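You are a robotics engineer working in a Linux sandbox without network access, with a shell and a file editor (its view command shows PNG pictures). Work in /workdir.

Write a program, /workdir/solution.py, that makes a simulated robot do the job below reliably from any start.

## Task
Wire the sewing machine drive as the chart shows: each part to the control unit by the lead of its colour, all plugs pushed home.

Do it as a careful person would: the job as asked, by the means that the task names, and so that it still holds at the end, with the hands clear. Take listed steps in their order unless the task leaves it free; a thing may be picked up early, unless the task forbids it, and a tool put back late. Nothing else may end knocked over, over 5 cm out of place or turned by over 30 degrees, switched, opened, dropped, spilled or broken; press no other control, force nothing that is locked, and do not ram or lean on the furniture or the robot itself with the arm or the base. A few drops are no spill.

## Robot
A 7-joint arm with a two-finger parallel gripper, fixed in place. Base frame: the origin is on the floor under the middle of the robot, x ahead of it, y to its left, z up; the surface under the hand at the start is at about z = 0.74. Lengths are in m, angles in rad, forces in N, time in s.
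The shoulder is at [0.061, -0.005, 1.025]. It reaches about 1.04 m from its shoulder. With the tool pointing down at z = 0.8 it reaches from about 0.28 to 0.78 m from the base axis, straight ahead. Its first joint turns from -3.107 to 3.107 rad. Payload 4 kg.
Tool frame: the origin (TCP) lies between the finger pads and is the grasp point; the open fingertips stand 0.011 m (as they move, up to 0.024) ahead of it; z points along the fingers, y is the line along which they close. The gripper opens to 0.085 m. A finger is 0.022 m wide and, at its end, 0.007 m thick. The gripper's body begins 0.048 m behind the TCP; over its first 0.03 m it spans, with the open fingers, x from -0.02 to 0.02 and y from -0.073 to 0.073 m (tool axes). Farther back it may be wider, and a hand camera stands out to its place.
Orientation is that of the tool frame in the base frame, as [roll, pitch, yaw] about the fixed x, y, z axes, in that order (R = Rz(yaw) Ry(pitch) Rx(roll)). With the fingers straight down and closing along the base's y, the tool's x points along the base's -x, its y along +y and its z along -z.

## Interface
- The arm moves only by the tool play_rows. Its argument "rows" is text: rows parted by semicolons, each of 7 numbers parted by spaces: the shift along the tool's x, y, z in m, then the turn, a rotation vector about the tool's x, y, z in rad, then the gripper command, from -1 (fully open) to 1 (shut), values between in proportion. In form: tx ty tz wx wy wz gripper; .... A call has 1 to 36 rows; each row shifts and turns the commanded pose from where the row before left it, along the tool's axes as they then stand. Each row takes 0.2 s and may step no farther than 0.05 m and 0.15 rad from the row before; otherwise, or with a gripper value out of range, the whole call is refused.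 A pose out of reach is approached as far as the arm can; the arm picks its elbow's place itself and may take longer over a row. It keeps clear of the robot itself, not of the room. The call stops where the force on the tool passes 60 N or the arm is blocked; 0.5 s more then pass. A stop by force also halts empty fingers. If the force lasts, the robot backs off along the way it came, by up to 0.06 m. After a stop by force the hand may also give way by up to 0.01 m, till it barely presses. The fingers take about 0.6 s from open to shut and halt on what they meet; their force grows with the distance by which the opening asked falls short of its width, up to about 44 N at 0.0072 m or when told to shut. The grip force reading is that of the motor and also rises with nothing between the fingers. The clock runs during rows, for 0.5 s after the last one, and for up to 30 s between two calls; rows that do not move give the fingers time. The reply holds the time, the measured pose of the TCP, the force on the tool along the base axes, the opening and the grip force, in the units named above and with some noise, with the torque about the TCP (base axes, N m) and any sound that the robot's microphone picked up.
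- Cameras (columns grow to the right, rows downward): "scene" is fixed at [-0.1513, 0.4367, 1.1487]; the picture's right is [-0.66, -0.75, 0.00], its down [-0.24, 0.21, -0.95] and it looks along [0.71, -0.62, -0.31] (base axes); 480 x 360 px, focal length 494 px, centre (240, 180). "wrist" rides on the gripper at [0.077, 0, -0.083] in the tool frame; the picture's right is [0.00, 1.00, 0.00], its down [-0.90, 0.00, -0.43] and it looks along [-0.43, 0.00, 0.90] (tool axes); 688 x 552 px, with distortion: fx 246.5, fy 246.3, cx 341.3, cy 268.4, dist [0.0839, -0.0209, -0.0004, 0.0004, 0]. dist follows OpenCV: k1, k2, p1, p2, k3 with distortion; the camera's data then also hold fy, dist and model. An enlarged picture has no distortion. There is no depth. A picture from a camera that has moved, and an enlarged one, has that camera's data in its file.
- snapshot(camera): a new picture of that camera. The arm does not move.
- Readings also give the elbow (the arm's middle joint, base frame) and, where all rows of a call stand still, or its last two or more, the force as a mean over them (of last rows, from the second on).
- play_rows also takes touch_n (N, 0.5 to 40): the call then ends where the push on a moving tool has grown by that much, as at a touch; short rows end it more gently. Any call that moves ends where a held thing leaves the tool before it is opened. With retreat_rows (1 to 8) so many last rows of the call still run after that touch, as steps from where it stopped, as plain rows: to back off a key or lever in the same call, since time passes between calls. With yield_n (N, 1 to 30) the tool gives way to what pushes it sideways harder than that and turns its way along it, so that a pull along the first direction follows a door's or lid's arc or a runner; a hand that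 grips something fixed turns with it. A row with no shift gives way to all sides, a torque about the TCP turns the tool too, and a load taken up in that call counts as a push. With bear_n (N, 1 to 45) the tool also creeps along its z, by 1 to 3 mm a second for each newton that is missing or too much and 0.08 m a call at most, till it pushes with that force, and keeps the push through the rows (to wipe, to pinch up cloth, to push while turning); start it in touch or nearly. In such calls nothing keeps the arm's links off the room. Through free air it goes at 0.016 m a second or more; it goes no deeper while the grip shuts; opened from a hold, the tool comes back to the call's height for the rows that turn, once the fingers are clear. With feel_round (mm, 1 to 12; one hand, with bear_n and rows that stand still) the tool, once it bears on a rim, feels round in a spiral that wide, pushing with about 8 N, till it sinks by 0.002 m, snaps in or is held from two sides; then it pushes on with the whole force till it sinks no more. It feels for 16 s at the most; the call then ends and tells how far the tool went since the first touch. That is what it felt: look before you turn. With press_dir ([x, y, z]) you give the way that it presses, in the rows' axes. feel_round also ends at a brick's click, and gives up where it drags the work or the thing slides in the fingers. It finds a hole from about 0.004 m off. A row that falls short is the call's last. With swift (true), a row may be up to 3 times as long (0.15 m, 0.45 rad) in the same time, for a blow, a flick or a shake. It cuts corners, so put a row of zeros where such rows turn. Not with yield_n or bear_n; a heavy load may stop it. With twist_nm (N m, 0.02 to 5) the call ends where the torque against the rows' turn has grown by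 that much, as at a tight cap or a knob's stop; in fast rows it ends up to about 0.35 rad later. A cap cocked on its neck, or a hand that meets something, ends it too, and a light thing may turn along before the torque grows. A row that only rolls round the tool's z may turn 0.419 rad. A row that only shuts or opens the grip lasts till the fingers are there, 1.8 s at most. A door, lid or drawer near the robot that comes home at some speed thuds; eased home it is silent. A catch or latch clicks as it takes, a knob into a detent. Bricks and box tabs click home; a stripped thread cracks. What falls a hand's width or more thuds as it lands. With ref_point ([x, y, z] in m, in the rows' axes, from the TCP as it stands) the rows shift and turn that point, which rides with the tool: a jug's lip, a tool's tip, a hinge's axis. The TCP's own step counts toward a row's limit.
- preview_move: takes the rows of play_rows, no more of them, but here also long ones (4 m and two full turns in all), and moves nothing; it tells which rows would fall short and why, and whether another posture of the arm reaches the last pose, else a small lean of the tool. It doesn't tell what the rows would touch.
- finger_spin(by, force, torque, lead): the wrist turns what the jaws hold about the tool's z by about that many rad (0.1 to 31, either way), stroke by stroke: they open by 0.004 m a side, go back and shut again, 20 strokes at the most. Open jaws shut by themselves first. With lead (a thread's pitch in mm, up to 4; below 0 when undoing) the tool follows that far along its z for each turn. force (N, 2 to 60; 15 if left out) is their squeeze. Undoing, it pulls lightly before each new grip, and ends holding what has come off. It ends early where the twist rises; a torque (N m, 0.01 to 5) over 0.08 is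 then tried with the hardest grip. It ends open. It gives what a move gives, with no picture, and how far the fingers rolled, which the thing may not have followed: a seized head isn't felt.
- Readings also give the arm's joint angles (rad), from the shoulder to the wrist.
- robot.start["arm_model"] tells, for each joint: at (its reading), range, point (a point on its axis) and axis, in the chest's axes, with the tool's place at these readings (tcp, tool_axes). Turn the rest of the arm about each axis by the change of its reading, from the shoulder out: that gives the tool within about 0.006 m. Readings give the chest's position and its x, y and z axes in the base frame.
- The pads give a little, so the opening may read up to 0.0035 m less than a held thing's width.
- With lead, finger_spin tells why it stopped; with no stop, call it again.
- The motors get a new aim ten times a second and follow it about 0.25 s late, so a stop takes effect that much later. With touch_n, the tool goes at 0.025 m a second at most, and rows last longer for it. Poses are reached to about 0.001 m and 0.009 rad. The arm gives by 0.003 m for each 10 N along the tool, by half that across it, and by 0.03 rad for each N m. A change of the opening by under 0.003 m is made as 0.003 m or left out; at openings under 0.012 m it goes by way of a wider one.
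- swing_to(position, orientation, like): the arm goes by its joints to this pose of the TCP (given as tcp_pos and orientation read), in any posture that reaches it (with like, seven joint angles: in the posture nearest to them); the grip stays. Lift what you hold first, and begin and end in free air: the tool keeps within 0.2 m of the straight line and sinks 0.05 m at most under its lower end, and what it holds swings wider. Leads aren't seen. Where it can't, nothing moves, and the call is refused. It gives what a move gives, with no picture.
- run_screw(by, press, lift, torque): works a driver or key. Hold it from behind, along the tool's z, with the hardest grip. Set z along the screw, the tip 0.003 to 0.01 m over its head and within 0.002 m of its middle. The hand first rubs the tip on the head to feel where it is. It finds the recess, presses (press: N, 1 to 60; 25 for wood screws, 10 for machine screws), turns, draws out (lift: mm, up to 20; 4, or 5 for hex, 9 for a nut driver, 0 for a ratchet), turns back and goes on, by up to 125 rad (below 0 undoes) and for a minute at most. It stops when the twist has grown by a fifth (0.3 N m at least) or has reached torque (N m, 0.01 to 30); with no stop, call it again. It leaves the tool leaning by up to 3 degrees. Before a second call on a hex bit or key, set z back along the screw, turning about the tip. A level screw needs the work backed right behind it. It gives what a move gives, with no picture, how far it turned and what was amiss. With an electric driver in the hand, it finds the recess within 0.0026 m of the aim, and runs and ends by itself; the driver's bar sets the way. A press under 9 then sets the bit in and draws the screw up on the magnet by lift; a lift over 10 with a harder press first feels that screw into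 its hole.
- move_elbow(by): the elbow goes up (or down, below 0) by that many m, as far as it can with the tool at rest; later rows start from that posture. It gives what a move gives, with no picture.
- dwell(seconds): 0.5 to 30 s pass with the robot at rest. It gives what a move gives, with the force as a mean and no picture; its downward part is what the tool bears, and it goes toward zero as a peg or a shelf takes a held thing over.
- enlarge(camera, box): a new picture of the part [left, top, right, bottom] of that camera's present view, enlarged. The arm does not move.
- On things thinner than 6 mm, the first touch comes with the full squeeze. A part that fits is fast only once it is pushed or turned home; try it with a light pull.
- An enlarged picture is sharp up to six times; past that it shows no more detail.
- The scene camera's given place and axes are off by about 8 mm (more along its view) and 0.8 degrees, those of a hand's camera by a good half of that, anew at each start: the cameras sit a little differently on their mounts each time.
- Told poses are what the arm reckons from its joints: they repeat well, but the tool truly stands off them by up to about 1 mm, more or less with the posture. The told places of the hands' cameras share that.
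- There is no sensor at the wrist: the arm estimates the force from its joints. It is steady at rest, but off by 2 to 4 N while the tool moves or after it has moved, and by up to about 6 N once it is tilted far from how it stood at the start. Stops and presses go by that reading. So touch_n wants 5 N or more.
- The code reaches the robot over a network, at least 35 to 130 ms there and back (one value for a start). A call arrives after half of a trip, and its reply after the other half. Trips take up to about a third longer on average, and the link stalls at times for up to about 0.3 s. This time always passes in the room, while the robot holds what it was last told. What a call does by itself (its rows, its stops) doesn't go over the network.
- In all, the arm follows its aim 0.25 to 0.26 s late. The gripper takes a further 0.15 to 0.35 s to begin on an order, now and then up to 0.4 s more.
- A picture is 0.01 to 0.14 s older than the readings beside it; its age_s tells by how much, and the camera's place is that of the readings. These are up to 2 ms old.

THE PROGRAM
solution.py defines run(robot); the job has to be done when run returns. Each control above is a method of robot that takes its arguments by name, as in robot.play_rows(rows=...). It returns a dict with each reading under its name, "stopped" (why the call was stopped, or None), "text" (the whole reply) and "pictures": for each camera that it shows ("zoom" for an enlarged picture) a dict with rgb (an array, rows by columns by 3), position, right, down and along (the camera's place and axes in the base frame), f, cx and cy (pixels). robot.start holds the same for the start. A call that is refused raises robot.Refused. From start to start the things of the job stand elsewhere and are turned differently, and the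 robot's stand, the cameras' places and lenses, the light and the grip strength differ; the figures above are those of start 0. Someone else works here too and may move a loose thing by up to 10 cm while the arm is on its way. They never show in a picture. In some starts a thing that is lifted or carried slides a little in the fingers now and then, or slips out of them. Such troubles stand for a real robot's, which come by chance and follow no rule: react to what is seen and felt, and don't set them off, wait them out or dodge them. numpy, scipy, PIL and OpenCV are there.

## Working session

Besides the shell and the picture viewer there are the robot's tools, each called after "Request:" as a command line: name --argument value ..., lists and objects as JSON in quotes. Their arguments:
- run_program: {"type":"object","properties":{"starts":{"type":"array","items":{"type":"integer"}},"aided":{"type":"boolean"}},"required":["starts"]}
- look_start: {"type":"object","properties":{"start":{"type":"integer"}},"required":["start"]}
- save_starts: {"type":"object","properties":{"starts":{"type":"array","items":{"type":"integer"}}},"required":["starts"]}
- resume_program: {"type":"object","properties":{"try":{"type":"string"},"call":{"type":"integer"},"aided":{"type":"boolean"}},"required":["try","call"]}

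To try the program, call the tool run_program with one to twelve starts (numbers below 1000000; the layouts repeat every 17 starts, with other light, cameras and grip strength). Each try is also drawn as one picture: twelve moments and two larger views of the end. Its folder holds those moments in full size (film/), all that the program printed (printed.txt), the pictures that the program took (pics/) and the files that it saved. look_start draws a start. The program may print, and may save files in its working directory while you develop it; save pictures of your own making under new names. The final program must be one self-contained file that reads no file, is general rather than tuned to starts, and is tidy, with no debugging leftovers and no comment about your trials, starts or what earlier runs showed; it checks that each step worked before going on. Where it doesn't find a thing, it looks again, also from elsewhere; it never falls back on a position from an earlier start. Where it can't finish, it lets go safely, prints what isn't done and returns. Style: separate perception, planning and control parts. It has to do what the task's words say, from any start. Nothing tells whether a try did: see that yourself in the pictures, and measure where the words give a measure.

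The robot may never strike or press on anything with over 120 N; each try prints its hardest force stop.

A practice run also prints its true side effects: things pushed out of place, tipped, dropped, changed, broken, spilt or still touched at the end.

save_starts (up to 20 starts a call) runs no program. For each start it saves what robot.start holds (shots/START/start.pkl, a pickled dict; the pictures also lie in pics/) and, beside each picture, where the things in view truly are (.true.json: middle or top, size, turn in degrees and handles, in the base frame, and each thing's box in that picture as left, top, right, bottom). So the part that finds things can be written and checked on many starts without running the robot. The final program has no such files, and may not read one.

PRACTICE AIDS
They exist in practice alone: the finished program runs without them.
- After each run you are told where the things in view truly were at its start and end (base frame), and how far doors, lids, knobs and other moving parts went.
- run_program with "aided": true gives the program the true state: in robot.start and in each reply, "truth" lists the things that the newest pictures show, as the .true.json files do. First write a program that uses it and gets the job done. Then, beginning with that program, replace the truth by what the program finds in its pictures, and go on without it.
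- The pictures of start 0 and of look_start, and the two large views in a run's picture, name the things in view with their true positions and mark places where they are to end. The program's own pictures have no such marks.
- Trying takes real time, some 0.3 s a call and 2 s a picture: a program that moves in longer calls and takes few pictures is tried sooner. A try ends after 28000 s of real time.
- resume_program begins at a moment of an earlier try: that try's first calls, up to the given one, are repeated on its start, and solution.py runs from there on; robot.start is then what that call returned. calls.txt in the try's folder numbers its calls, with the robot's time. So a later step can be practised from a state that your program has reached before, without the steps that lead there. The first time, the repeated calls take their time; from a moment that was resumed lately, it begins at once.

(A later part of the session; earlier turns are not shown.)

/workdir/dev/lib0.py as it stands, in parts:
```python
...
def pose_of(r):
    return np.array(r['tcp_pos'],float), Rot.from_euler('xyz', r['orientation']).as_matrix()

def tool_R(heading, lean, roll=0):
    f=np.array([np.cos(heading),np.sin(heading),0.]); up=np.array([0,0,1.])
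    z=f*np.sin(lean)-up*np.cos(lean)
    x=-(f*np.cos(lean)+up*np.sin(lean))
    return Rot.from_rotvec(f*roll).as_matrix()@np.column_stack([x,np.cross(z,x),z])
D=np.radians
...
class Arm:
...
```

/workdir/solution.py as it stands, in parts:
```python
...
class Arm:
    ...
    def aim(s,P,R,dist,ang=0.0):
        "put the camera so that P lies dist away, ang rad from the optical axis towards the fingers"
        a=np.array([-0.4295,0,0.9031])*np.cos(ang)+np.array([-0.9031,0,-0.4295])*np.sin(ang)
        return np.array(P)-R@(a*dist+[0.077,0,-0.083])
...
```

View /workdir/dev/m1.png

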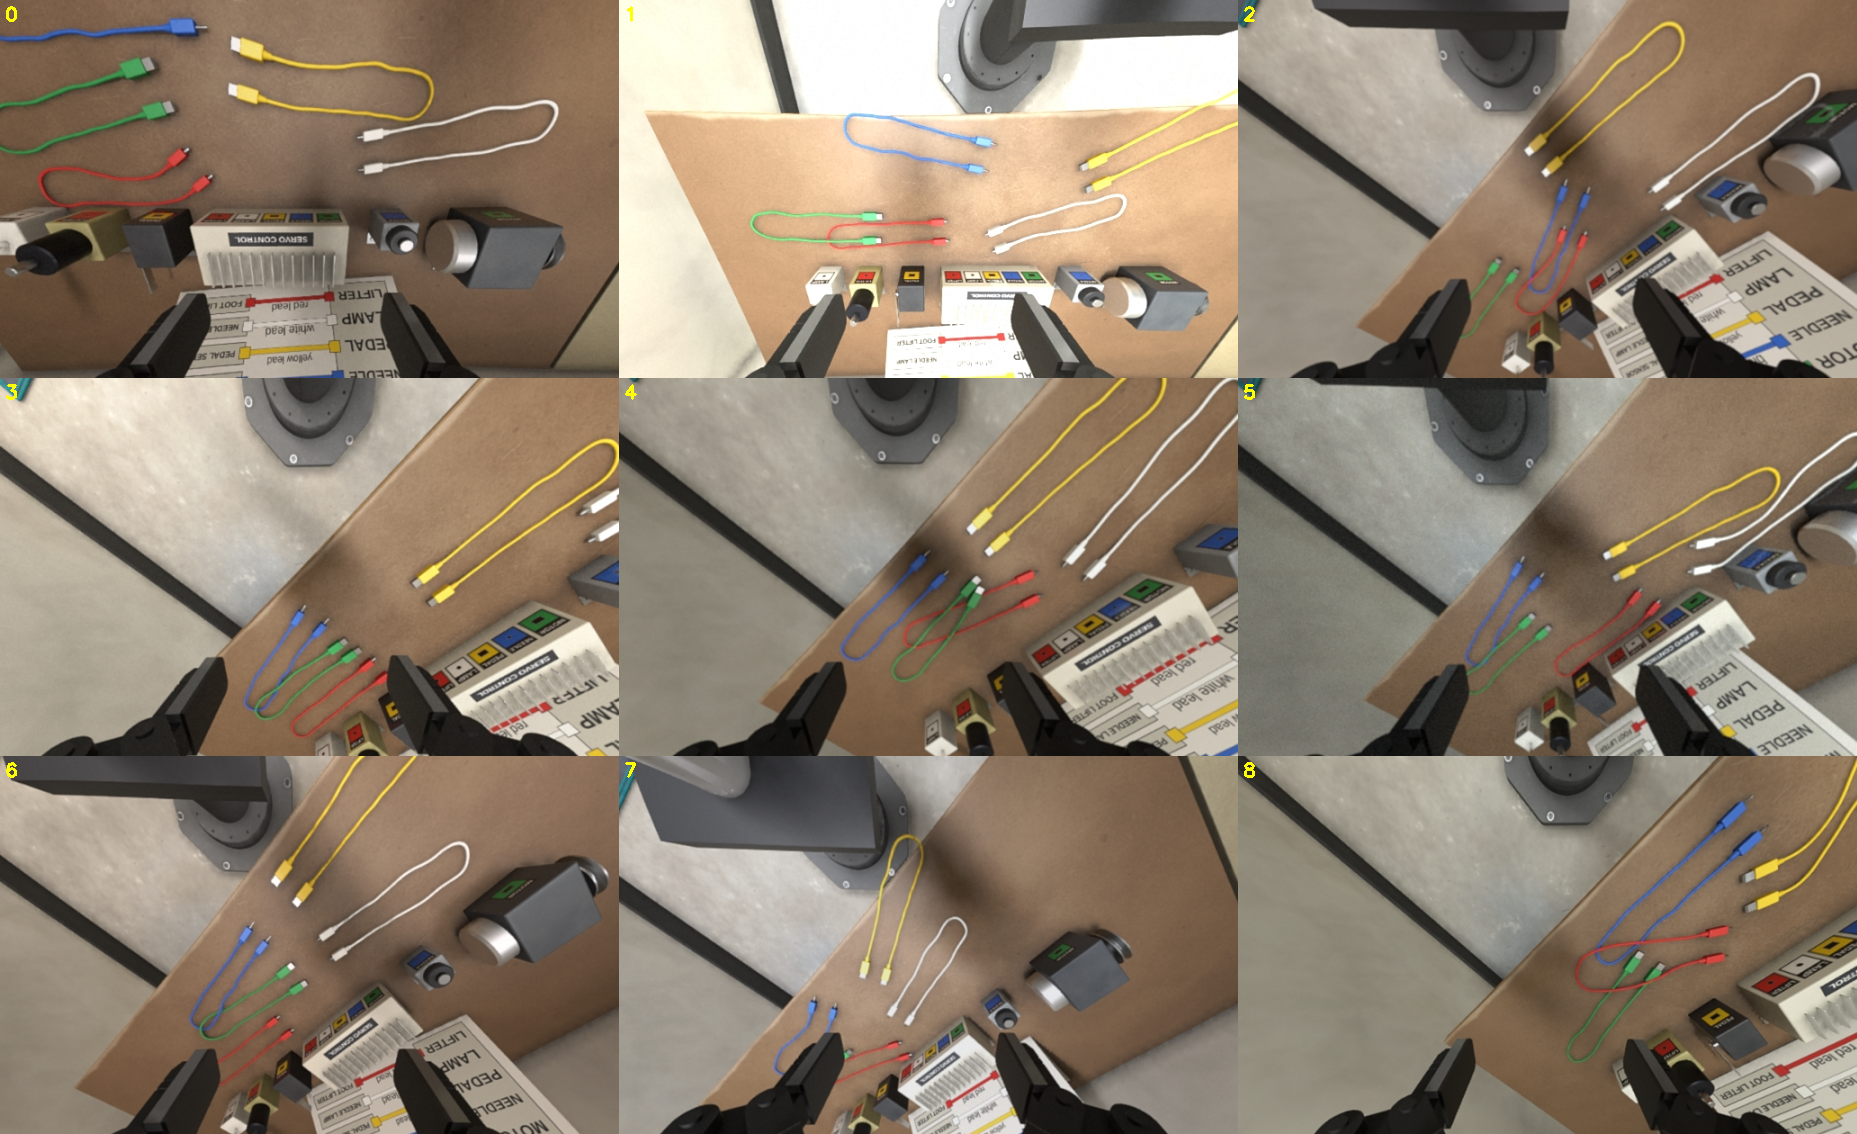

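View /workdir/dev/m2.png

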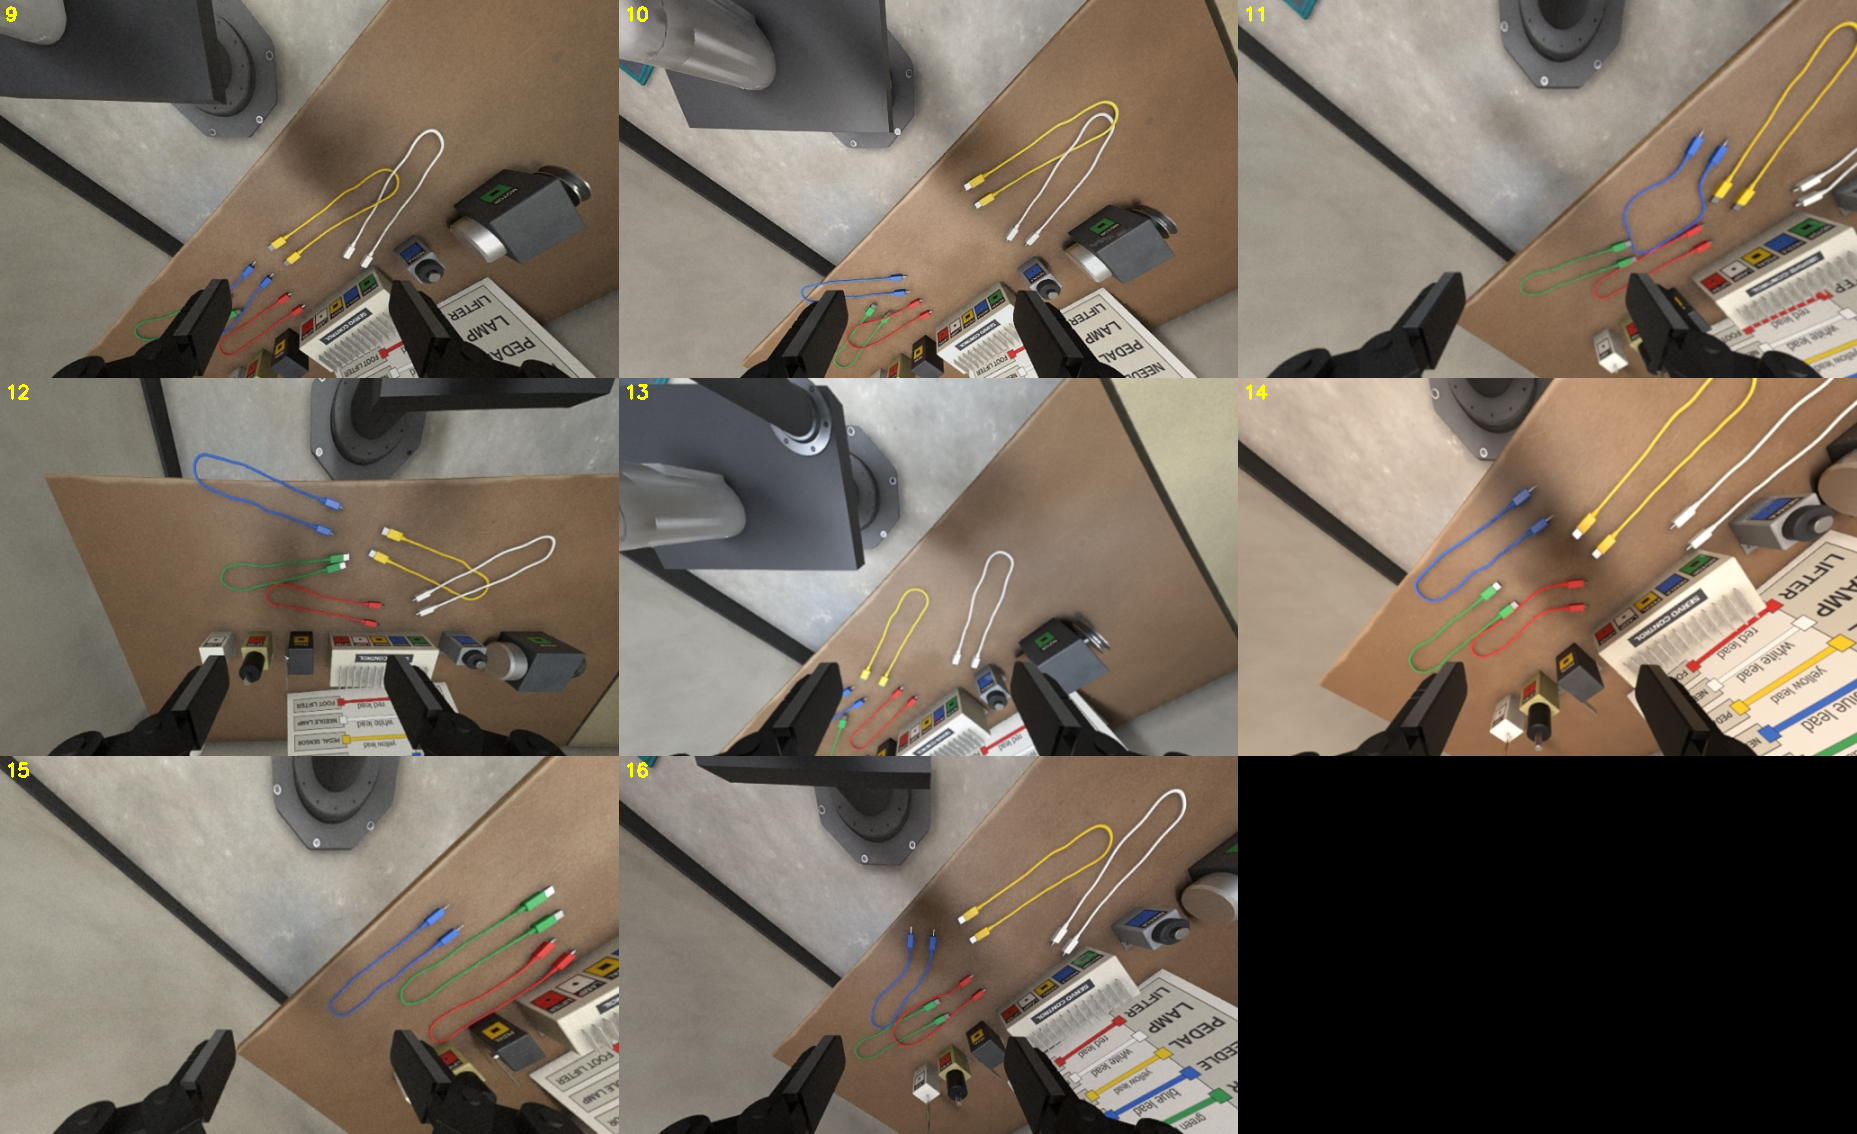

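```bash
cd /workdir; cat dev/kin.py; python -c "
import pickle,numpy as np
s=pickle.load(open('shots/0/start.pkl','rb'))
print(s['arm_model']);print([k for k in s]);print(s['text'])
import json
for i in range(37):
    s=pickle.load(open(f'shots/{i}/start.pkl','rb'))
    T=json.load(open(f'shots/{i}/pics/000_wrist.true.json'))['things']
    print(i,s['chest position'],s['joint angles'],sorted(set(t['foot_top_z'][0] for t in T if 'plug' in t['name'])))
"; grep -h -i -A3 "preview" runs/00[6-9]*/printed.txt | cut -c1-400 | head -30
```

```text
import pickle,numpy as np
from scipy.spatial.transform import Rotation as Rot
for st in [0,3,7]:
    s=pickle.load(open(f'shots/{st}/start.pkl','rb'));m=s['arm_model']
    at=np.array(m['at']);P=np.array(m['point']);A=np.array(m['axis']);A/=np.linalg.norm(A,axis=1)[:,None]
    R=np.eye(3);t=np.zeros(3)
    print(st)
    for i in range(7):
        print((R@P[i]+t).round(4),(R@A[i]).round(4))
        Ri=Rot.from_rotvec(A[i]*(0-at[i])).as_matrix()
        t=t+R@(P[i]-Ri@P[i]);R=R@Ri
    print((R@np.array(m['tcp'])+t).round(4),(R@np.array(m['tool_axes']).T).round(3))
{'at': [0.26773, 0.48573, 0.73461, 1.35263, -0.32219, 1.42332, -2.68624], 'range': [[-3.05433, 3.05433], [-2.19911, 2.19911], [-3.05433, 3.05433], [0.03491, 2.53073], [-3.05433, 3.05433], [-2.04204, 2.04204], [-3.05433, 3.05433]], 'point': [[0.06, 0.0, -0.1284], [0.0614, -0.0052, 0.0], [0.1578, 0.0146, 0.1861], [0.2549, 0.0462, 0.3701], [0.4425, -0.0389, 0.3375], [0.5367, -0.0848, 0.322], [0.5368, -0.0846, 0.1545]], 'axis': [[0.0, 0.0, 1.0], [-0.2645, 0.9644, 0.0], [-0.4502, -0.1235, -0.8844], [0.3754, 0.8724, -0.3129], [-0.8884, 0.435, 0.1468], [0.4398, 0.8981, 0.0003], [-0.0002, -0.0002, 1.0]], 'slides': [False, False, False, False, False, False, False], 'tcp': [0.5368, -0.0846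, 0.0124], 'tool_axes': [[-1.0, 0.0, -0.0002], [0.0, 1.0, 0.0002], [0.0002, 0.0002, -1.0]]}
['stopped', 'text', 'clock', 'tcp_pos', 'orientation', 'ft_force', 'wrist_torque', 'grip_width', 'grip_force', 'joint angles', 'elbow', 'chest position', 'chest axes', 'pictures', 'arm_model']
clock: 0.0
tcp_pos: [0.5369, -0.0846, 1.0375]
orientation: [3.141, 0.0, -3.141]
ft_force: [0.0, 0.0, 0.0]
wrist_torque: [0.0, 0.0, 0.0]
grip_width: 0.0851
grip_force: 0.1
joint angles: [0.267, 0.485, 0.735, 1.353, -0.323, 1.422, -2.686]
elbow: [0.2548, 0.0458, 1.3951]
chest position: [-0.0001, 0.0002, 1.0246]
chest axes: [[1.0, -0.0002, 0.0], [0.0002, 1.0, 0.0], [0.0, 0.0, 1.0]]
0 [-0.0001, 0.0002, 1.0246] [0.267, 0.485, 0.735, 1.353, -0.323, 1.422, -2.686] [0.74]
1 [-0.0001, -0.0001, 1.025] [-0.387, 0.241, 0.44, 1.386, -0.103, 1.536, -2.323] [0.74]
2 [-0.0001, 0.0, 1.0248] [-0.063, 0.201, -0.714, 1.543, 0.131, 1.447, 2.484] [0.74]
3 [-0.0001, -0.0001, 1.0248] [2.18, -0.752, 1.499, 1.689, 0.75, 1.534, 2.398] [0.74]
4 [0.0, -0.0, 1.0249] [-0.429, 0.513, -1.108, 1.492, 0.461, 1.421, 2.445] [0.74, 0.743]
5 [0.0002, 0.0001, 1.0247] [0.127, 0.283, -0.595, 1.449, 0.159, 1.457, 2.423] [0.74]
6 [0.0, 0.0002, 1.0247] [0.674, 0.243, -0.089, 1.401, 0.023, 1.496, 2.381] [0.74]
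7 [-0.0001, -0.0, 1.0249] [0.878, 0.171, -0.01, 1.449, -0.002, 1.52, 2.253] [0.74]
8 [0.0, 0.0001, 1.0247] [0.204, 0.436, 0.579, 1.347, -0.236, 1.426, -2.779] [0.74]
9 [0.0001, -0.0001, 1.0248] [0.997, 0.281, -0.031, 1.466, 0.009, 1.396, 2.115] [0.74]
10 [-0.0, -0.0, 1.0249] [1.0, 0.063, 0.0, 1.552, 0.0, 1.527, 2.143] [0.74]
11 [-0.0001, 0.0, 1.0249] [2.093, -0.759, 1.361, 1.51, 0.752, 1.758, 2.506] [0.74]
12 [-0.0, -0.0001, 1.025] [-0.281, 0.236, 0.485, 1.342, -0.11, 1.588, -2.389] [0.74]
13 [0.0002, 0.0, 1.025] [1.356, 0.11, -0.002, 1.576, 0.0, 1.454, 1.784] [0.74]
14 [0.0, -0.0001, 1.025] [0.01, 0.429, -0.632, 1.375, 0.25, 1.419, 2.503] [0.74]
15 [-0.0, -0.0, 1.0246] [0.054, 0.222, 0.368, 1.55, -0.082, 1.386, -2.82] [0.74]
16 [0.0, -0.0, 1.0246] [0.328, 0.202, -0.305, 1.379, 0.061, 1.569, 2.515] [0.74]
17 [-0.0002, 0.0001, 1.0248] [-0.358, 0.408, -1.136, 1.417, 0.368, 1.548, 2.386] [0.74]
18 [0.0001, -0.0, 1.0248] [-0.85, 0.258, 0.126, 1.4, -0.031, 1.485, -2.168] [0.74]
19 [-0.0, 0.0, 1.0247] [0.831, 0.272, 0.012, 1.56, -0.002, 1.309, 2.327] [0.74]
20 [0.0, -0.0, 1.0246] [0.892, 0.284, -0.016, 1.562, 0.003, 1.297, 2.232] [0.74]
21 [-0.0001, 0.0001, 1.0249] [1.283, 0.325, -0.002, 1.33, 0.0, 1.487, 1.859] [0.74, 0.743]
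22 [-0.0002, 0.0, 1.0248] [1.005, 0.066, -0.005, 1.599, 0.0, 1.478, 2.133] [0.74]
23 [-0.0002, -0.0, 1.0247] [0.642, 0.456, -0.077, 1.229, 0.031, 1.461, 2.424] [0.74]
24 [-0.0001, 0.0, 1.0248] [0.028, 0.494, 0.721, 1.346, -0.321, 1.419, -2.459] [0.74]
25 [0.0001, -0.0, 1.0248] [1.089, 0.077, -0.012, 1.564, 0.0, 1.501, 2.04] [0.74]
26 [0.0, 0.0001, 1.0246] [-0.005, 0.312, -0.651, 1.585, 0.194, 1.311, 2.47] [0.74]
27 [0.0001, -0.0, 1.0249] [-0.038, 0.286, -0.59, 1.541, 0.161, 1.363, 2.576] [0.74]
28 [0.0, 0.0002, 1.0247] [-0.792, 0.649, -1.58, 1.454, 0.653, 1.669, 2.428] [0.74]
29 [-0.0002, -0.0002, 1.0249] [-1.042, 0.244, 0.024, 1.592, -0.007, 1.309, -2.075] [0.74]
30 [0.0, -0.0001, 1.025] [0.672, 0.236, -0.021, 1.325, 0.005, 1.583, 2.45] [0.74]
31 [-0.0002, -0.0, 1.0248] [1.138, 0.201, -0.026, 1.546, 0.005, 1.395, 1.977] [0.74]
32 [-0.0001, -0.0002, 1.0246] [1.335, 0.335, -0.08, 1.429, 0.026, 1.377, 1.724] [0.74]
33 [0.0001, -0.0, 1.0246] [0.813, 0.227, -0.005, 1.445, 0.0, 1.47, 2.323] [0.74]
34 [0.0, 0.0001, 1.0248] [-0.201, 0.222, 0.375, 1.435, -0.08, 1.497, -2.566] [0.74]
35 [0.0, -0.0, 1.0248] [2.117, -0.702, 1.354, 1.676, 0.684, 1.627, 2.363] [0.74]
36 [-0.0, 0.0001, 1.0248] [-0.635, 0.44, -1.119, 1.595, 0.401, 1.361, 2.611] [0.74]
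```

```bash
cd /workdir; cp dev/lib0.py solution.py; cat >> solution.py <<'E'
import io,contextlib
def run(robot):
    a=Arm(robot)
    def quiet(f,*x,**k):
        with contextlib.redirect_stdout(io.StringIO()): return f(*x,**k)
    def show(n):
        p,R=pose_of(a.r)
        print(n,np.round(a.r['joint angles'],2),'elbow',np.round(a.r['elbow'],2),'err',np.round((p-a.p)*1000,1),'OOR' if 'out of reach' in a.r['text'] else '',a.r['clock'])
    az=-0.3
    P=lambda r,z:np.array([0.06+r*np.cos(az),r*np.sin(az),z])
    quiet(a.go,P(0.36,1.08),tool_R(0,0));show('hi')
    quiet(a.swing,P(0.36,1.08),tool_R(az,0),like=[-az+0.7,0.45,1.0,1.5,2.6,-1.45,0.3]);show('flip')
    for r in (0.38,0.28):
      for d in (0,-45,-90,-135,-170,-90,0,45,90,135,170,90,0):
        quiet(a.go,P(r,0.87),tool_R(az+D(d),D(15)),hold=2);show('r%.2f d%d'%(r,d))
    for r in (0.2,0.25,0.35,0.5,0.65,0.72):
        out=[]
        for d in (-170,-135,-90,-45,0,45,90,135,170):
            p0,R0=a.p,a.R
            rows=[]
            for p,R in((P(r,0.87),tool_R(az+D(d),D(15))),(P(r,0.765),tool_R(az+D(d),D(15)))):
                rows.append(list(R0.T@(p-p0))+list(Rot.from_matrix(R0.T@R).as_rotvec())+[-1]);p0,R0=p,R
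            t=robot.preview_move(rows='; '.join(' '.join('%.5f'%v for v in r) for r in rows))
            out.append((d,t['text'][:90]))
        print(r,out)
    print({k:v for k,v in t.items() if k!='pictures'})
E
```

```text
(no output)
```

Request:
run_program --starts '[0]'

```text
start 0: the program ran to its end; ended at 90 s after 82 calls; force stops 0; side effects: none; picture: runs/011_start0/film.png
truly, at the start (base frame, m): green lead middle [0.446, -0.425, 0.743]; green plug middle [0.39, -0.296, 0.746], turned 14.0 degrees; green plug middle [0.434, -0.284, 0.746], turned 14.0 degrees; blue lead middle [0.332, -0.365, 0.743]; blue plug middle [0.303, -0.225, 0.746], turned 2.0 degrees; blue plug middle [0.349, -0.224, 0.746], turned 2.0 degrees; yellow lead middle [0.409, -0.016, 0.743]; yellow plug middle [0.369, -0.149, 0.746], turned 166.0 degrees; yellow plug middle [0.413, -0.16, 0.746], turned 166.0 degrees; white lead middle [0.465, 0.156, 0.743]; white plug middle [0.462, 0.017, 0.746], turned -172.0 degrees; white plug middle [0.507, 0.023, 0.746], turned -172.0 degrees; red lead middle [0.542, -0.388, 0.743]; red plug middle [0.493, -0.273, 0.746], turned 35.0 degrees; red plug middle [0.531, -0.246, 0.746], turned 35.0 degrees; wiring chart middle [0.823, -0.114, 0.873], turned -85.0 degrees
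truly, at the end (base frame, m): green lead middle [0.446, -0.425, 0.743]; green plug middle [0.39, -0.296, 0.746], turned 14.0 degrees; green plug middle [0.434, -0.284, 0.746], turned 14.0 degrees; blue lead middle [0.332, -0.365, 0.743]; blue plug middle [0.303, -0.225, 0.746], turned 2.0 degrees; blue plug middle [0.349, -0.224, 0.746], turned 2.0 degrees; yellow lead middle [0.409, -0.016, 0.743]; yellow plug middle [0.369, -0.149, 0.746], turned 166.0 degrees; yellow plug middle [0.413, -0.16, 0.746], turned 166.0 degrees; white lead middle [0.465, 0.156, 0.743]; white plug middle [0.462, 0.017, 0.746], turned -172.0 degrees; white plug middle [0.507, 0.023, 0.746], turned -172.0 degrees; red lead middle [0.542, -0.388, 0.743]; red plug middle [0.493, -0.273, 0.746], turned 35.0 degrees; red plug middle [0.531, -0.246, 0.746], turned 35.0 degrees
 reach'), (-45, 'would fall short: row 1, 2 (row 1: joint 4, 5 at its end (1 is at the shoulder); short by '), (0, 'would fall short: row 1, 2 (row 1: joint 4, 5 at its end (1 is at the shoulder); short by '), (45, 'would fall short: row 2 (row 2: joint 4 at its end (1 is at the shoulder); short by 0.089 '), (90, 'every row is in reach'), (135, 'every row is in reach'), (170, 'every row is in reach')]
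0.35 [(-170, 'every row is in reach'), (-135, 'every row is in reach'), (-90, 'every row is in reach'), (-45, 'every row is in reach'), (0, 'every row is in reach'), (45, 'every row is in reach'), (90, 'every row is in reach'), (135, 'every row is in reach'), (170, 'every row is in reach')]
0.5 [(-170, 'every row is in reach'), (-135, 'every row is in reach'), (-90, 'every row is in reach'), (-45, 'every row is in reach'), (0, 'every row is in reach'), (45, 'every row is in reach'), (90, 'every row is in reach'), (135, 'every row is in reach'), (170, 'every row is in reach')]
0.65 [(-170, 'would fall short: row 1 (row 1: joint 4, 6 at its end (1 is at the shoulder); short by 0.0'), (-135, 'every row is in reach'), (-90, 'every row is in reach'), (-45, 'every row is in reach'), (0, 'every row is in reach'), (45, 'every row is in reach'), (90, 'every row is in reach'), (135, 'every row is in reach'), (170, 'would fall short: row 1 (row 1: joint 4 at its end (1 is at the shoulder); short by 0.007 ')]
0.72 [(-170, 'would fall short: row 1, 2 (row 1: joint 4 at its end (1 is at the shoulder); short by 0.0'), (-135, 'would fall short: row 1, 2 (row 1: joint 4 at its end (1 is at the shoulder); short by 0.0'), (-90, 'every row is in reach'), (-45, 'every row is in reach'), (0, 'every row is in reach'), (45, 'every row is in reach'), (90, 'every row is in reach'), (135, 'would fall short: row 1, 2 (row 1: joint 4 at its end (1 is at the shoulder); short by 0.0'), (170, 'would fall short: row 1, 2 (row 1: joint 4 at its end (1 is at the shoulder); short by 0.0')]
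{'stopped': None, 'text': 'would fall short: row 1, 2 (row 1: joint 4 at its end (1 is at the shoulder); short by 0.066 m and 0.436 rad; no clear posture reaches the last pose from here; it does with the tool turned by [0.14, -0.489, -0.087] rad about the base axes)', 'would fall short': 'row 1, 2 (row 1: joint 4 at its end (1 is at the shoulder); short by 0.066 m and 0.436 rad; no clear posture reaches the last pose from here; it does with the tool turned by [0.14, -0.489, -0.087] rad about the base axes)'}
```

```bash
cd /workdir; cut -c1-700 runs/011_start0/printed.txt | head -32
```

```text
hi [ 0.38  0.13  0.79  1.65 -0.09  1.4  -2.72] elbow [0.12 0.02 1.44] err [-0.6  0.9 -0.5]  1.4
flip [ 0.75  0.22  1.31  1.66  2.92 -1.43  0.28] elbow [0.14 0.06 1.43] err [-0.3 -0.3 -0.3]  17.3
r0.38 d0 [ 0.4   0.38  0.9   2.26  2.37 -0.49  0.79] elbow [0.21 0.05 1.41] err [0.3 0.2 0.2]  19.4
r0.38 d-45 [ 0.77  0.65  1.32  2.19  2.36 -0.68 -0.06] elbow [0.25 0.17 1.36] err [-0.   0.2  0.3]  21.6
r0.38 d-90 [ 0.77  0.94  1.5   2.    2.34 -1.08 -0.83] elbow [0.31 0.23 1.27] err [-0.   0.1  0.3]  23.8
r0.38 d-135 [ 0.63  1.1   1.58  1.84  2.29 -1.43 -1.51] elbow [0.37 0.21 1.21] err [-0.4 -0.   0.5]  26.0
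r0.38 d-170 [ 0.5   1.17  1.62  1.77  2.22 -1.65 -1.99] elbow [0.41 0.18 1.18] err [-0.4 -0.   0.1]  28.0
r0.38 d-90 [ 0.77  0.94  1.5   2.    2.34 -1.08 -0.83] elbow [0.31 0.23 1.27] err [-0.1 -0.4  0.4]  31.0
r0.38 d0 [ 0.42  0.39  0.93  2.26  2.36 -0.49  0.8 ] elbow [0.21 0.06 1.41] err [0.6 0.1 0.8]  34.4
r0.38 d45 [-0.    0.38  0.61  2.17  2.38 -0.66  1.66] elbow [ 0.22 -0.01  1.42] err [ 0.1 -0.6  0.3]  36.6
r0.38 d90 [-0.17  0.46  0.47  1.99  2.55 -0.9   2.27] elbow [ 0.25 -0.04  1.4 ] err [ 0.4 -0.2  0.3]  38.8
r0.38 d135 [-0.22  0.54  0.31  1.81  2.8  -1.06  2.77] elbow [ 0.27 -0.05  1.38] err [-0.4  0.4 -0.2]  41.0
r0.38 d170 [-0.28  0.57  0.08  1.74  3.06 -1.1   3.06] elbow [ 0.28 -0.07  1.38] err [ 0.5  0.4 -0.2]  43.0
r0.38 d90 [-0.27  0.45  0.32  1.98  2.62 -0.87  2.21] elbow [ 0.24 -0.05  1.4 ] err [ 0.4 -0.   0.4]  46.0
r0.38 d0 [ 0.31  0.35  0.77  2.27  2.46 -0.43  0.69] elbow [0.2  0.04 1.42] err [-0.   0.4  0.3]  49.5
r0.28 d0 [ 0.08  0.11  0.43  2.53  2.92 -0.26  0.24] elbow [ 0.11 -0.    1.44] err [ 0.4 -0.2 -0.1]  52.3
r0.28 d-45 [ 0.98  0.33  1.3   2.47  2.81 -0.42 -0.52] elbow [0.15 0.11 1.42] err [-0.1  0.   0.4]  54.8
r0.28 d-90 [ 0.97  0.69  1.48  2.3   2.55 -0.82 -0.98] elbow [0.22 0.22 1.35] err [ 0.2 -0.4 -0.1]  57.0
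r0.28 d-135 [ 0.8   0.89  1.55  2.15  2.45 -1.18 -1.53] elbow [0.3  0.23 1.29] err [ 0.2 -0.2 -0.1]  59.2
r0.28 d-170 [ 0.65  0.98  1.6   2.09  2.37 -1.4  -1.94] elbow [0.35 0.2  1.25] err [ 0.4 -0.3  0.2]  61.2
r0.28 d-90 [ 0.97  0.68  1.48  2.3   2.55 -0.81 -0.98] elbow [0.22 0.21 1.35] err [ 0.5 -0.3 -0.2]  64.2
r0.28 d0 [ 0.04  0.1   0.36  2.53  2.98 -0.25  0.18] elbow [ 0.11 -0.    1.44] err [-0.1  0.  -0.1]  68.1
r0.28 d45 [-0.48  0.17  0.07  2.44  2.59 -0.46  1.53] elbow [ 0.12 -0.04  1.44] err [0.2 0.  0. ]  70.6
r0.28 d90 [-0.65  0.28 -0.08  2.27  2.78 -0.7   2.13] elbow [ 0.15 -0.07  1.43] err [-0.7  0.1 -0.2]  72.8
r0.28 d135 [-0.62  0.38 -0.19  2.12  3.02 -0.87  2.58] elbow [ 0.18 -0.09  1.42] err [ 0.6 -0.2 -0.2]  75.0
r0.28 d170 [-0.28  0.39  0.08  2.07  3.06 -0.94  3.06] elbow [ 0.21 -0.05  1.41] err [ 0.2  1.2 -0.4]  77.0
r0.28 d90 [-0.32  0.28  0.31  2.28  2.64 -0.74  2.27] elbow [ 0.17 -0.04  1.43] err [ 0.5  1.3 -0.1]  80.0
r0.28 d0 [ 0.14  0.11  0.46  2.53  2.96 -0.26  0.17] elbow [0.11 0.   1.44] err [0.3 1.2 0. ]  83.9
0.2 [(-170, 'would fall short: row 1 (row 1: joint 4, 5 at its end (1 is at the shoulder); short by 0.0'), (-135, 'would fall short: row 1 (row 1: joint 4, 5 at its end (1 is at the shoulder); short by 0.0'), (-90, 'would fall short: row 1, 2 (row 1: joint 4, 5 at its end (1 is at the shoulder); short by '), (-45, 'would fall short: row 1, 2 (row 1: joint 4, 5 at its end (1 is at the shoulder); short by '), (0, 'would fall short: row 1, 2 (row 1: joint 4, 5 at its end (1 is at the shoulder); short by '), (45, 'would fall short: row 1, 2 (row 1: joint 4, 5 at its end (1 is at the shoulder); short by '), (90, 'would fall short: row 2 (row 2: joint 4, 5 at its end (1 is at the shoulder); short 
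0.25 [(-170, 'every row is in reach'), (-135, 'every row is in reach'), (-90, 'every row is in reach'), (-45, 'would fall short: row 1, 2 (row 1: joint 4, 5 at its end (1 is at the shoulder); short by '), (0, 'would fall short: row 1, 2 (row 1: joint 4, 5 at its end (1 is at the shoulder); short by '), (45, 'would fall short: row 2 (row 2: joint 4 at its end (1 is at the shoulder); short by 0.089 '), (90, 'every row is in reach'), (135, 'every row is in reach'), (170, 'every row is in reach')]
0.35 [(-170, 'every row is in reach'), (-135, 'every row is in reach'), (-90, 'every row is in reach'), (-45, 'every row is in reach'), (0, 'every row is in reach'), (45, 'every row is in reach'), (90, 'every row is in reach'), (135, 'every row is in reach'), (170, 'every row is in reach')]
0.5 [(-170, 'every row is in reach'), (-135, 'every row is in reach'), (-90, 'every row is in reach'), (-45, 'every row is in reach'), (0, 'every row is in reach'), (45, 'every row is in reach'), (90, 'every row is in reach'), (135, 'every row is in reach'), (170, 'every row is in reach')]
```

```bash
cd /workdir; ls runs/008_start0/pics | head -8; f=$(ls runs/008_start0/pics/*zoom*.json | head -1); cat $f; echo; head -20 runs/008_start0/calls.txt | cut -c1-200; ls runs/008_start0 | head -50; df -h . | tail -1
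```

```text
000_scene.json
000_scene.png
000_wrist.json
000_wrist.png
012_scene.json
012_scene.png
031_zoom.json
031_zoom.png
{"position": [0.4648, -0.2153, 0.866], "right": [0.0036, 0.9999, 0.0156], "down": [0.7952, -0.0123, 0.6062], "along": [0.6063, 0.0102, -0.7952], "f": 1210.4, "cx": 345.6, "cy": 265.9, "age_s": 0.024}
1 1.7 s play_rows
2 4.2 s play_rows
3 6.8 s play_rows
4 8.4 s play_rows
5 9.6 s play_rows
6 11.0 s play_rows
7 14.8 s play_rows
8 16.0 s play_rows
9 17.6 s play_rows
10 17.7 s snapshot
11 18.9 s play_rows
12 20.1 s play_rows
13 21.3 s play_rows
14 22.5 s play_rows
15 23.7 s play_rows
16 24.9 s play_rows
17 26.1 s play_rows
18 27.3 s play_rows
19 28.5 s play_rows
20 29.7 s play_rows
b4.pkl
b4.png
b5.pkl
b5.png
b6.pkl
b6.png
bs.pkl
bs.png
btop.pkl
btop.png
calls.txt
film
film.png
g4.pkl
g4.png
g5.pkl
g5.png
g6.pkl
g6.png
gs.pkl
gs.png
gtop.pkl
gtop.png
pics
printed.txt
r4.pkl
r4.png
r5.pkl
r5.png
r6.pkl
r6.png
rs.pkl
rs.png
rtop.pkl
rtop.png
solution.py
/dev/vda        252G  1.8G   80G   3% /
```

```bash
cd /workdir; mkdir -p src; cat > src/a_base.py <<'E'
"""Wires the sewing machine drive: each part to the control unit by the lead of its colour.

The hand camera does all the seeing. It is first calibrated on the socket labels. Then, lead by
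lead, a plug is found, gripped, measured in the fingers, pushed home and checked.
"""
from dataclasses import dataclass

import cv2
import numpy as np
from scipy.ndimage import gaussian_filter1d
from scipy.optimize import least_squares
from scipy.spatial.transform import Rotation

# --------------------------------------------------------------------------------------------
# The robot and the things of the job (m, rad, N)
# --------------------------------------------------------------------------------------------

UP = np.array([0.0, 0.0, 1.0])
TABLE_Z = 0.74
FULL_OPENING = 0.085
SHOULDER = np.array([0.06, 0.0])
CAMERA_PLACE = np.array([0.077, 0.0, -0.083])
CAMERA_AXES = np.array([[0.0, 1.0, 0.0], [-0.9031, 0.0, -0.4295], [-0.4295, 0.0, 0.9031]]).T

COLOURS = ("green", "blue", "yellow", "white", "red")
SOCKET_HEIGHT = 0.042
LABEL_SIZE = np.array([0.0322, 0.0263])
BODY_LENGTH, BODY_HEIGHT, CORNER_RADIUS = 0.028, 0.013, 0.002
BODY_WIDTH = {"green": 0.016, "blue": 0.013, "yellow": 0.016, "white": 0.013, "red": 0.013}
TIP_LENGTH = {"green": 0.013, "blue": 0.014, "yellow": 0.013, "white": 0.010, "red": 0.010}
CONE_LENGTH, CONE_RADII = 0.010, (0.0045, 0.003)


# --------------------------------------------------------------------------------------------
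# Geometry
# --------------------------------------------------------------------------------------------

def direction(heading):
    return np.array([np.cos(heading), np.sin(heading), 0.0])


def wrap(angle):
    return (angle + np.pi) % (2 * np.pi) - np.pi


def turn(rotation_vector):
    return Rotation.from_rotvec(rotation_vector).as_matrix()


def turn_between(a, b):
    """The rotation vector, in the axes of a, that takes the orientation a to b."""
    return Rotation.from_matrix(a.T @ b).as_rotvec()


def azimuth(point):
    return np.arctan2(point[1] - SHOULDER[1], point[0] - SHOULDER[0])


@dataclass
class Pose:
    """A frame: its origin and its axes (as columns) in a parent frame."""
    p: np.ndarray
    R: np.ndarray

    def __matmul__(self, other):
        return Pose(self.p + self.R @ other.p, self.R @ other.R)

    def inverse(self):
        return Pose(-self.R.T @ self.p, self.R.T)

    def to_parent(self, points):
        return self.p + np.asarray(points) @ self.R.T

    def to_local(self, points):
        return (np.asarray(points) - self.p) @ self.R

    def shifted(self, shift):
        return Pose(self.p + shift, self.R)

    def nudged(self, change):
        """Shifted and turned along its own axes by a vector of six."""
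        return self @ Pose(change[:3], turn(change[3:6]))

    @property
    def heading(self):
        return np.arctan2(self.R[1, 0], self.R[0, 0])


def level_pose(point, heading):
    return Pose(np.array(point, float), turn(UP * heading))


def tool_axes(heading, lean=0.0, roll=0.0):
    """Fingers down and leaning towards the heading, with the camera behind them."""
    return turn(UP * heading) @ turn([roll, 0, 0]) @ turn([0, np.pi - lean, 0])


def ramp(values, low, high):
    return np.clip((values - low) / (high - low), 0, 1)
E
cat > src/d_arm.py <<'E'


# --------------------------------------------------------------------------------------------
# Control: the arm and its camera
# --------------------------------------------------------------------------------------------

class Blocked(Exception):
    """A move through what should be free air was stopped or fell short."""


def heading_and_tilt(pose):
    """Splits a tool pose into the heading that the wrist has wound to and the tilt after it."""
    upright = pose.R @ tool_axes(0).T
    _, _, z, w = Rotation.from_matrix(upright).as_quat()
    middle = azimuth(pose.p) + np.radians(25)
    heading = middle + wrap(2 * np.arctan2(z, w) - middle)
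    return heading, turn_between(turn(UP * heading), upright)


def steps_between(start, end, stride):
    """Poses on the straight way to the end; the wrist takes the way round that it is able to."""
    (h0, t0), (h1, t1) = heading_and_tilt(start), heading_and_tilt(end)
    angle = np.hypot(h1 - h0, np.linalg.norm(t1 - t0))
    count = max(1, int(np.ceil(max(np.linalg.norm(end.p - start.p) / stride, angle / 0.13))))
    return [Pose(start.p + s * (end.p - start.p),
                 turn(UP * (h0 + s * (h1 - h0))) @ turn(t0 + s * (t1 - t0)) @ tool_axes(0))
            for s in np.arange(1, count + 1) / count]


class Arm:
    """Moves the tool to poses in the base frame and keeps track of the commanded pose."""

    def __init__(self, robot):
        self.robot = robot
        self.reading = robot.start
        self.aim = self.pose
        self.jaws = -1.0

    @property
    def pose(self):
        axes = Rotation.from_euler("xyz", self.reading["orientation"]).as_matrix()
        return Pose(np.array(self.reading["tcp_pos"], float), axes)

    @property
    def force(self):
        return np.array(self.reading.get("mean force", self.reading["ft_force"]), float)

    @property
    def width(self):
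        return self.reading["grip_width"]

    def _rows(self, poses):
        rows, last = [], self.aim
        for pose in poses:
            row = [*last.to_local(pose.p), *turn_between(last.R, pose.R), self.jaws]
            rows.append(" ".join(f"{value:.6f}" for value in row))
            last = pose
        return "; ".join(rows)

    def _path(self, waypoints, stride):
        poses = [self.aim]
        for waypoint in waypoints:
            poses += steps_between(poses[-1], waypoint, stride)
        return poses[1:]

    def reaches(self, *waypoints):
        poses = self._path(waypoints, 0.045)
        keep = np.unique(np.linspace(0, len(poses) - 1, 12).round().astype(int))
        return "would fall short" not in self.robot.preview_move(rows=self._rows([poses[i] for i in keep]))

    def move(self, *waypoints, stride=0.04, rest=0, **options):
        """Goes through the waypoints. Returns why it stopped early, or None."""
        poses = self._path(waypoints, stride)
        poses += poses[-1:] * rest
        for first in range(0, len(poses), 36):
            part = poses[first:first + 36]
            self.reading = self.robot.play_rows(rows=self._rows(part), **options)
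            self.aim = part[-1]
            reason = self.reading["stopped"] or ("out of reach" in self.reading["text"] and "out of reach")
            if reason:
                self.aim = self.pose
                return reason
        return None

    def set_opening(self, opening):
        self.jaws = float(np.clip(1 - 2 * opening / FULL_OPENING, -1, 1))
        self.reading = self.robot.play_rows(rows=self._rows([self.aim]))

    def fold_wrist(self, bearing):
        """Takes the posture in which the last joint is mid-range while the tool heads outward."""
        over = Pose(np.append(SHOULDER, 1.09) + 0.36 * direction(bearing), tool_axes(bearing))
        self.move(Pose(over.p, self.aim.R)) if self.aim.p[2] > 1.0 else None
        self.reading = self.robot.swing_to(
            position=over.p.tolist(), orientation=Rotation.from_matrix(over.R).as_euler("xyz").tolist(),
            like=[-bearing - 0.45, 0.25, -1.2, 1.65, -2.9, -1.45, -0.3])
        self.aim = over
E
cat > /tmp/t.py <<'E'
import pickle
def run(robot):
    arm=Arm(robot)
    b=0.2
    arm.fold_wrist(b);print(arm.reading['joint angles'],arm.reading['clock'])
    arm.move(Pose(np.append(SHOULDER,1.06)+0.38*direction(b),tool_axes(b,np.radians(22))),rest=1);print(arm.reading['joint angles'],arm.reading['clock'])
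    for box in ([0,20,374,320],[314,20,688,320],[0,0,688,552]):
        robot.enlarge(camera='wrist',box=box)
E
cat src/a_base.py src/d_arm.py /tmp/t.py > solution.py
```

```text
(no output)
```

Request:
run_program --starts '[1,3,13,18]'

```text
start 1: the program crashed; ended at 4 s after 2 calls; force stops 0; side effects: none; picture: runs/012_start1/film.png
truly, at the start (base frame, m): green lead middle [0.473, -0.532, 0.744]; green plug middle [0.448, -0.388, 0.746], turned 0.0 degrees; green plug middle [0.503, -0.396, 0.747], turned 2.0 degrees; blue lead middle [0.305, -0.31, 0.743]; blue plug middle [0.31, -0.168, 0.746], turned -12.0 degrees; blue plug middle [0.355, -0.177, 0.746], turned -12.0 degrees; yellow lead middle [0.304, 0.168, 0.743]; yellow plug middle [0.348, 0.033, 0.746], turned -152.0 degrees; yellow plug middle [0.388, 0.055, 0.746], turned -152.0 degrees; white lead middle [0.46, 0.015, 0.743]; white plug middle [0.483, -0.125, 0.746], turned -154.0 degrees; white plug middle [0.524, -0.105, 0.746], turned -154.0 degrees; red lead middle [0.493, -0.384, 0.743]; red plug middle [0.461, -0.249, 0.746], turned 3.0 degrees; red plug middle [0.507, -0.244, 0.746], turned 3.0 degrees
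truly, at the end (base frame, m): green lead middle [0.473, -0.532, 0.744]; green plug middle [0.448, -0.388, 0.746], turned 0.0 degrees; green plug middle [0.503, -0.396, 0.747], turned 2.0 degrees; blue lead middle [0.305, -0.31, 0.743]; blue plug middle [0.31, -0.168, 0.746], turned -12.0 degrees; blue plug middle [0.355, -0.177, 0.746], turned -12.0 degrees; yellow lead middle [0.304, 0.168, 0.743]; yellow plug middle [0.348, 0.033, 0.746], turned -152.0 degrees; yellow plug middle [0.388, 0.055, 0.746], turned -152.0 degrees; white lead middle [0.46, 0.015, 0.743]; white plug middle [0.483, -0.125, 0.746], turned -154.0 degrees; white plug middle [0.524, -0.105, 0.746], turned -154.0 degrees; red lead middle [0.493, -0.384, 0.743]; red plug middle [0.461, -0.249, 0.746], turned 3.0 degrees; red plug middle [0.507, -0.244, 0.746], turned 3.0 degrees
Traceback (most recent call last):
  File "solution.py", line 200, in run
    arm.fold_wrist(b);print(arm.reading['joint angles'],arm.reading['clock'])
    ~~~~~~~~~~~~~~^^^
  File "solution.py", line 192, in fold_wrist
    self.reading = self.robot.swing_to(
                   ~~~~~~~~~~~~~~~~~~~^
Refused: it found no way there; nothing moved

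start 3: the program ran to its end; ended at 18 s after 6 calls; force stops 0; side effects: none; picture: runs/012_start3/film.png
truly, at the start (base frame, m): green lead middle [0.716, -0.047, 0.744]; green plug middle [0.612, 0.042, 0.746], turned 40.0 degrees; green plug middle [0.631, 0.069, 0.746], turned 40.0 degrees; blue lead middle [0.679, -0.083, 0.743]; blue plug middle [0.549, -0.028, 0.746], turned 58.0 degrees; blue plug middle [0.573, 0.011, 0.746], turned 52.0 degrees; yellow lead middle [0.399, 0.296, 0.743]; yellow plug middle [0.478, 0.178, 0.746], turned -136.0 degrees; yellow plug middle [0.511, 0.21, 0.746], turned -136.0 degrees; white lead middle [0.32, 0.504, 0.743]; white plug middle [0.387, 0.38, 0.746], turned -142.0 degrees; white plug middle [0.423, 0.409, 0.746], turned -142.0 degrees; red lead middle [0.771, 0.027, 0.743]; red plug middle [0.654, 0.103, 0.746], turned 48.0 degrees; red plug middle [0.685, 0.137, 0.746], turned 48.0 degrees
truly, at the end (base frame, m): green lead middle [0.716, -0.047, 0.744]; green plug middle [0.612, 0.042, 0.746], turned 40.0 degrees; green plug middle [0.631, 0.069, 0.746], turned 40.0 degrees; blue lead middle [0.679, -0.083, 0.743]; blue plug middle [0.549, -0.028, 0.746], turned 58.0 degrees; blue plug middle [0.573, 0.011, 0.746], turned 52.0 degrees; yellow lead middle [0.399, 0.296, 0.743]; yellow plug middle [0.478, 0.178, 0.746], turned -136.0 degrees; yellow plug middle [0.511, 0.21, 0.746], turned -136.0 degrees; white lead middle [0.32, 0.504, 0.743]; white plug middle [0.387, 0.38, 0.746], turned -142.0 degrees; white plug middle [0.423, 0.409, 0.746], turned -142.0 degrees; red lead middle [0.771, 0.027, 0.743]; red plug middle [0.654, 0.103, 0.746], turned 48.0 degrees; red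 plug middle [0.685, 0.137, 0.746], turned 48.0 degrees
[-0.689, 0.265, -1.138, 1.571, -2.901, -1.457, -0.258] 16.1
[-1.677, 0.155, -1.983, 1.946, -2.918, -0.883, -0.188] 18.2

start 13: the program ran to its end; ended at 19 s after 6 calls; force stops 0; side effects: none; picture: runs/012_start13/film.png
truly, at the start (base frame, m): green lead middle [0.688, 0.05, 0.743]; green plug middle [0.55, 0.083, 0.746], turned 67.0 degrees; green plug middle [0.568, 0.126, 0.746], turned 67.0 degrees; blue lead middle [0.565, 0.05, 0.743]; blue plug middle [0.464, 0.151, 0.746], turned 36.0 degrees; blue plug middle [0.501, 0.177, 0.746], turned 36.0 degrees; yellow lead middle [0.297, 0.288, 0.743]; yellow plug middle [0.41, 0.203, 0.746], turned -117.0 degrees; yellow plug middle [0.431, 0.244, 0.746], turned -117.0 degrees; white lead middle [0.237, 0.472, 0.743]; white plug middle [0.366, 0.419, 0.746], turned -103.0 degrees; white plug middle [0.376, 0.464, 0.746], turned -103.0 degrees; red lead middle [0.591, 0.205, 0.743]; red plug middle [0.47, 0.275, 0.746], turned 50.0 degrees; red plug middle [0.499, 0.31, 0.746], turned 50.0 degrees
truly, at the end (base frame, m): green lead middle [0.688, 0.05, 0.743]; green plug middle [0.55, 0.083, 0.746], turned 67.0 degrees; green plug middle [0.568, 0.126, 0.746], turned 67.0 degrees; blue lead middle [0.565, 0.05, 0.743]; blue plug middle [0.464, 0.151, 0.746], turned 36.0 degrees; blue plug middle [0.501, 0.177, 0.746], turned 36.0 degrees; yellow lead middle [0.297, 0.288, 0.743]; yellow plug middle [0.41, 0.203, 0.746], turned -117.0 degrees; yellow plug middle [0.431, 0.244, 0.746], turned -117.0 degrees; white lead middle [0.237, 0.472, 0.743]; white plug middle [0.366, 0.419, 0.746], turned -103.0 degrees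; white plug middle [0.376, 0.464, 0.746], turned -103.0 degrees; red lead middle [0.591, 0.205, 0.743]; red plug middle [0.47, 0.275, 0.746], turned 50.0 degrees; red plug middle [0.499, 0.31, 0.746], turned 50.0 degrees
[-0.681, 0.267, -1.136, 1.569, -2.896, -1.464, -0.269] 16.3
[-1.674, 0.154, -1.974, 1.943, -2.925, -0.887, -0.182] 18.5

start 18: the program crashed; ended at 5 s after 2 calls; force stops 0; side effects: none; picture: runs/012_start18/film.png
truly, at the start (base frame, m): green lead middle [0.473, -0.532, 0.744]; green plug middle [0.448, -0.388, 0.746], turned 0.0 degrees; green plug middle [0.503, -0.396, 0.747], turned 2.0 degrees; blue lead middle [0.305, -0.31, 0.743]; blue plug middle [0.31, -0.168, 0.746], turned -12.0 degrees; blue plug middle [0.355, -0.177, 0.746], turned -12.0 degrees; yellow lead middle [0.304, 0.168, 0.743]; yellow plug middle [0.348, 0.033, 0.746], turned -152.0 degrees; yellow plug middle [0.388, 0.055, 0.746], turned -152.0 degrees; white lead middle [0.46, 0.015, 0.743]; white plug middle [0.483, -0.125, 0.746], turned -154.0 degrees; white plug middle [0.524, -0.105, 0.746], turned -154.0 degrees; red lead middle [0.493, -0.384, 0.743]; red plug middle [0.461, -0.249, 0.746], turned 3.0 degrees; red plug middle [0.507, -0.244, 0.746], turned 3.0 degrees
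truly, at the end (base frame, m): green lead middle [0.473, -0.532, 0.744]; green plug middle [0.448, -0.388, 0.746], turned 0.0 degrees; green plug middle [0.503, -0.396, 0.747], turned 2.0 degrees; blue lead middle [0.305, -0.31, 0.743]; blue plug middle [0.31, -0.168, 0.746], turned -12.0 degrees; blue plug middle [0.355, -0.177, 0.746], turned -12.0 degrees; yellow lead middle [0.304, 0.168, 0.743]; yellow plug middle [0.348, 0.033, 0.746], turned -152.0 degrees; yellow plug middle [0.388, 0.055, 0.746], turned -152.0 degrees; white lead middle [0.46, 0.015, 0.743]; white plug middle [0.483, -0.125, 0.746], turned -154.0 degrees; white plug middle [0.524, -0.105, 0.746], turned -154.0 degrees; red lead middle [0.493, -0.384, 0.743]; red plug middle [0.461, -0.249, 0.746], turned 3.0 degrees; red plug middle [0.507, -0.244, 0.746], turned 3.0 degrees
Traceback (most recent call last):
  File "solution.py", line 200, in run
    arm.fold_wrist(b);print(arm.reading['joint angles'],arm.reading['clock'])
    ~~~~~~~~~~~~~~^^^
  File "solution.py", line 192, in fold_wrist
    self.reading = self.robot.swing_to(
                   ~~~~~~~~~~~~~~~~~~~^
Refused: it found no way there; nothing moved
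```

```bash
cd /workdir; python - <<'E'
s=open('src/d_arm.py').read()
i=s.index('    def fold_wrist')
s=s[:i]+'''    def fold_wrist(self, bearing):
        """Takes the posture in which the last joint is mid-range while the tool heads outward."""
        over = Pose(np.append(SHOULDER, 1.09) + 0.36 * direction(bearing), tool_axes(bearing))
        self.move(Pose(np.append(self.aim.p[:2], max(self.aim.p[2], 1.05)), self.aim.R), Pose(over.p, self.aim.R))
        joints = self.reading["joint angles"]
        if abs(joints[4]) < np.pi / 2 and joints[6] < 2.0:
            count = int(np.ceil((2.3 - joints[6]) / 0.4))
            self.reading = self.robot.play_rows(rows="; ".join([f"0 0 0 0 0 -0.4 {self.jaws}"] * count))
        self.reading = self.robot.swing_to(
            position=over.p.tolist(), orientation=Rotation.from_matrix(over.R).as_euler("xyz").tolist(),
            like=[-bearing - 0.45, 0.25, -1.2, 1.65, -2.9, -1.45, -0.3])
        self.aim = over
'''
open('src/d_arm.py','w').write(s)
E
cat src/a_base.py src/d_arm.py /tmp/t.py > solution.py
```

```text
(no output)
```

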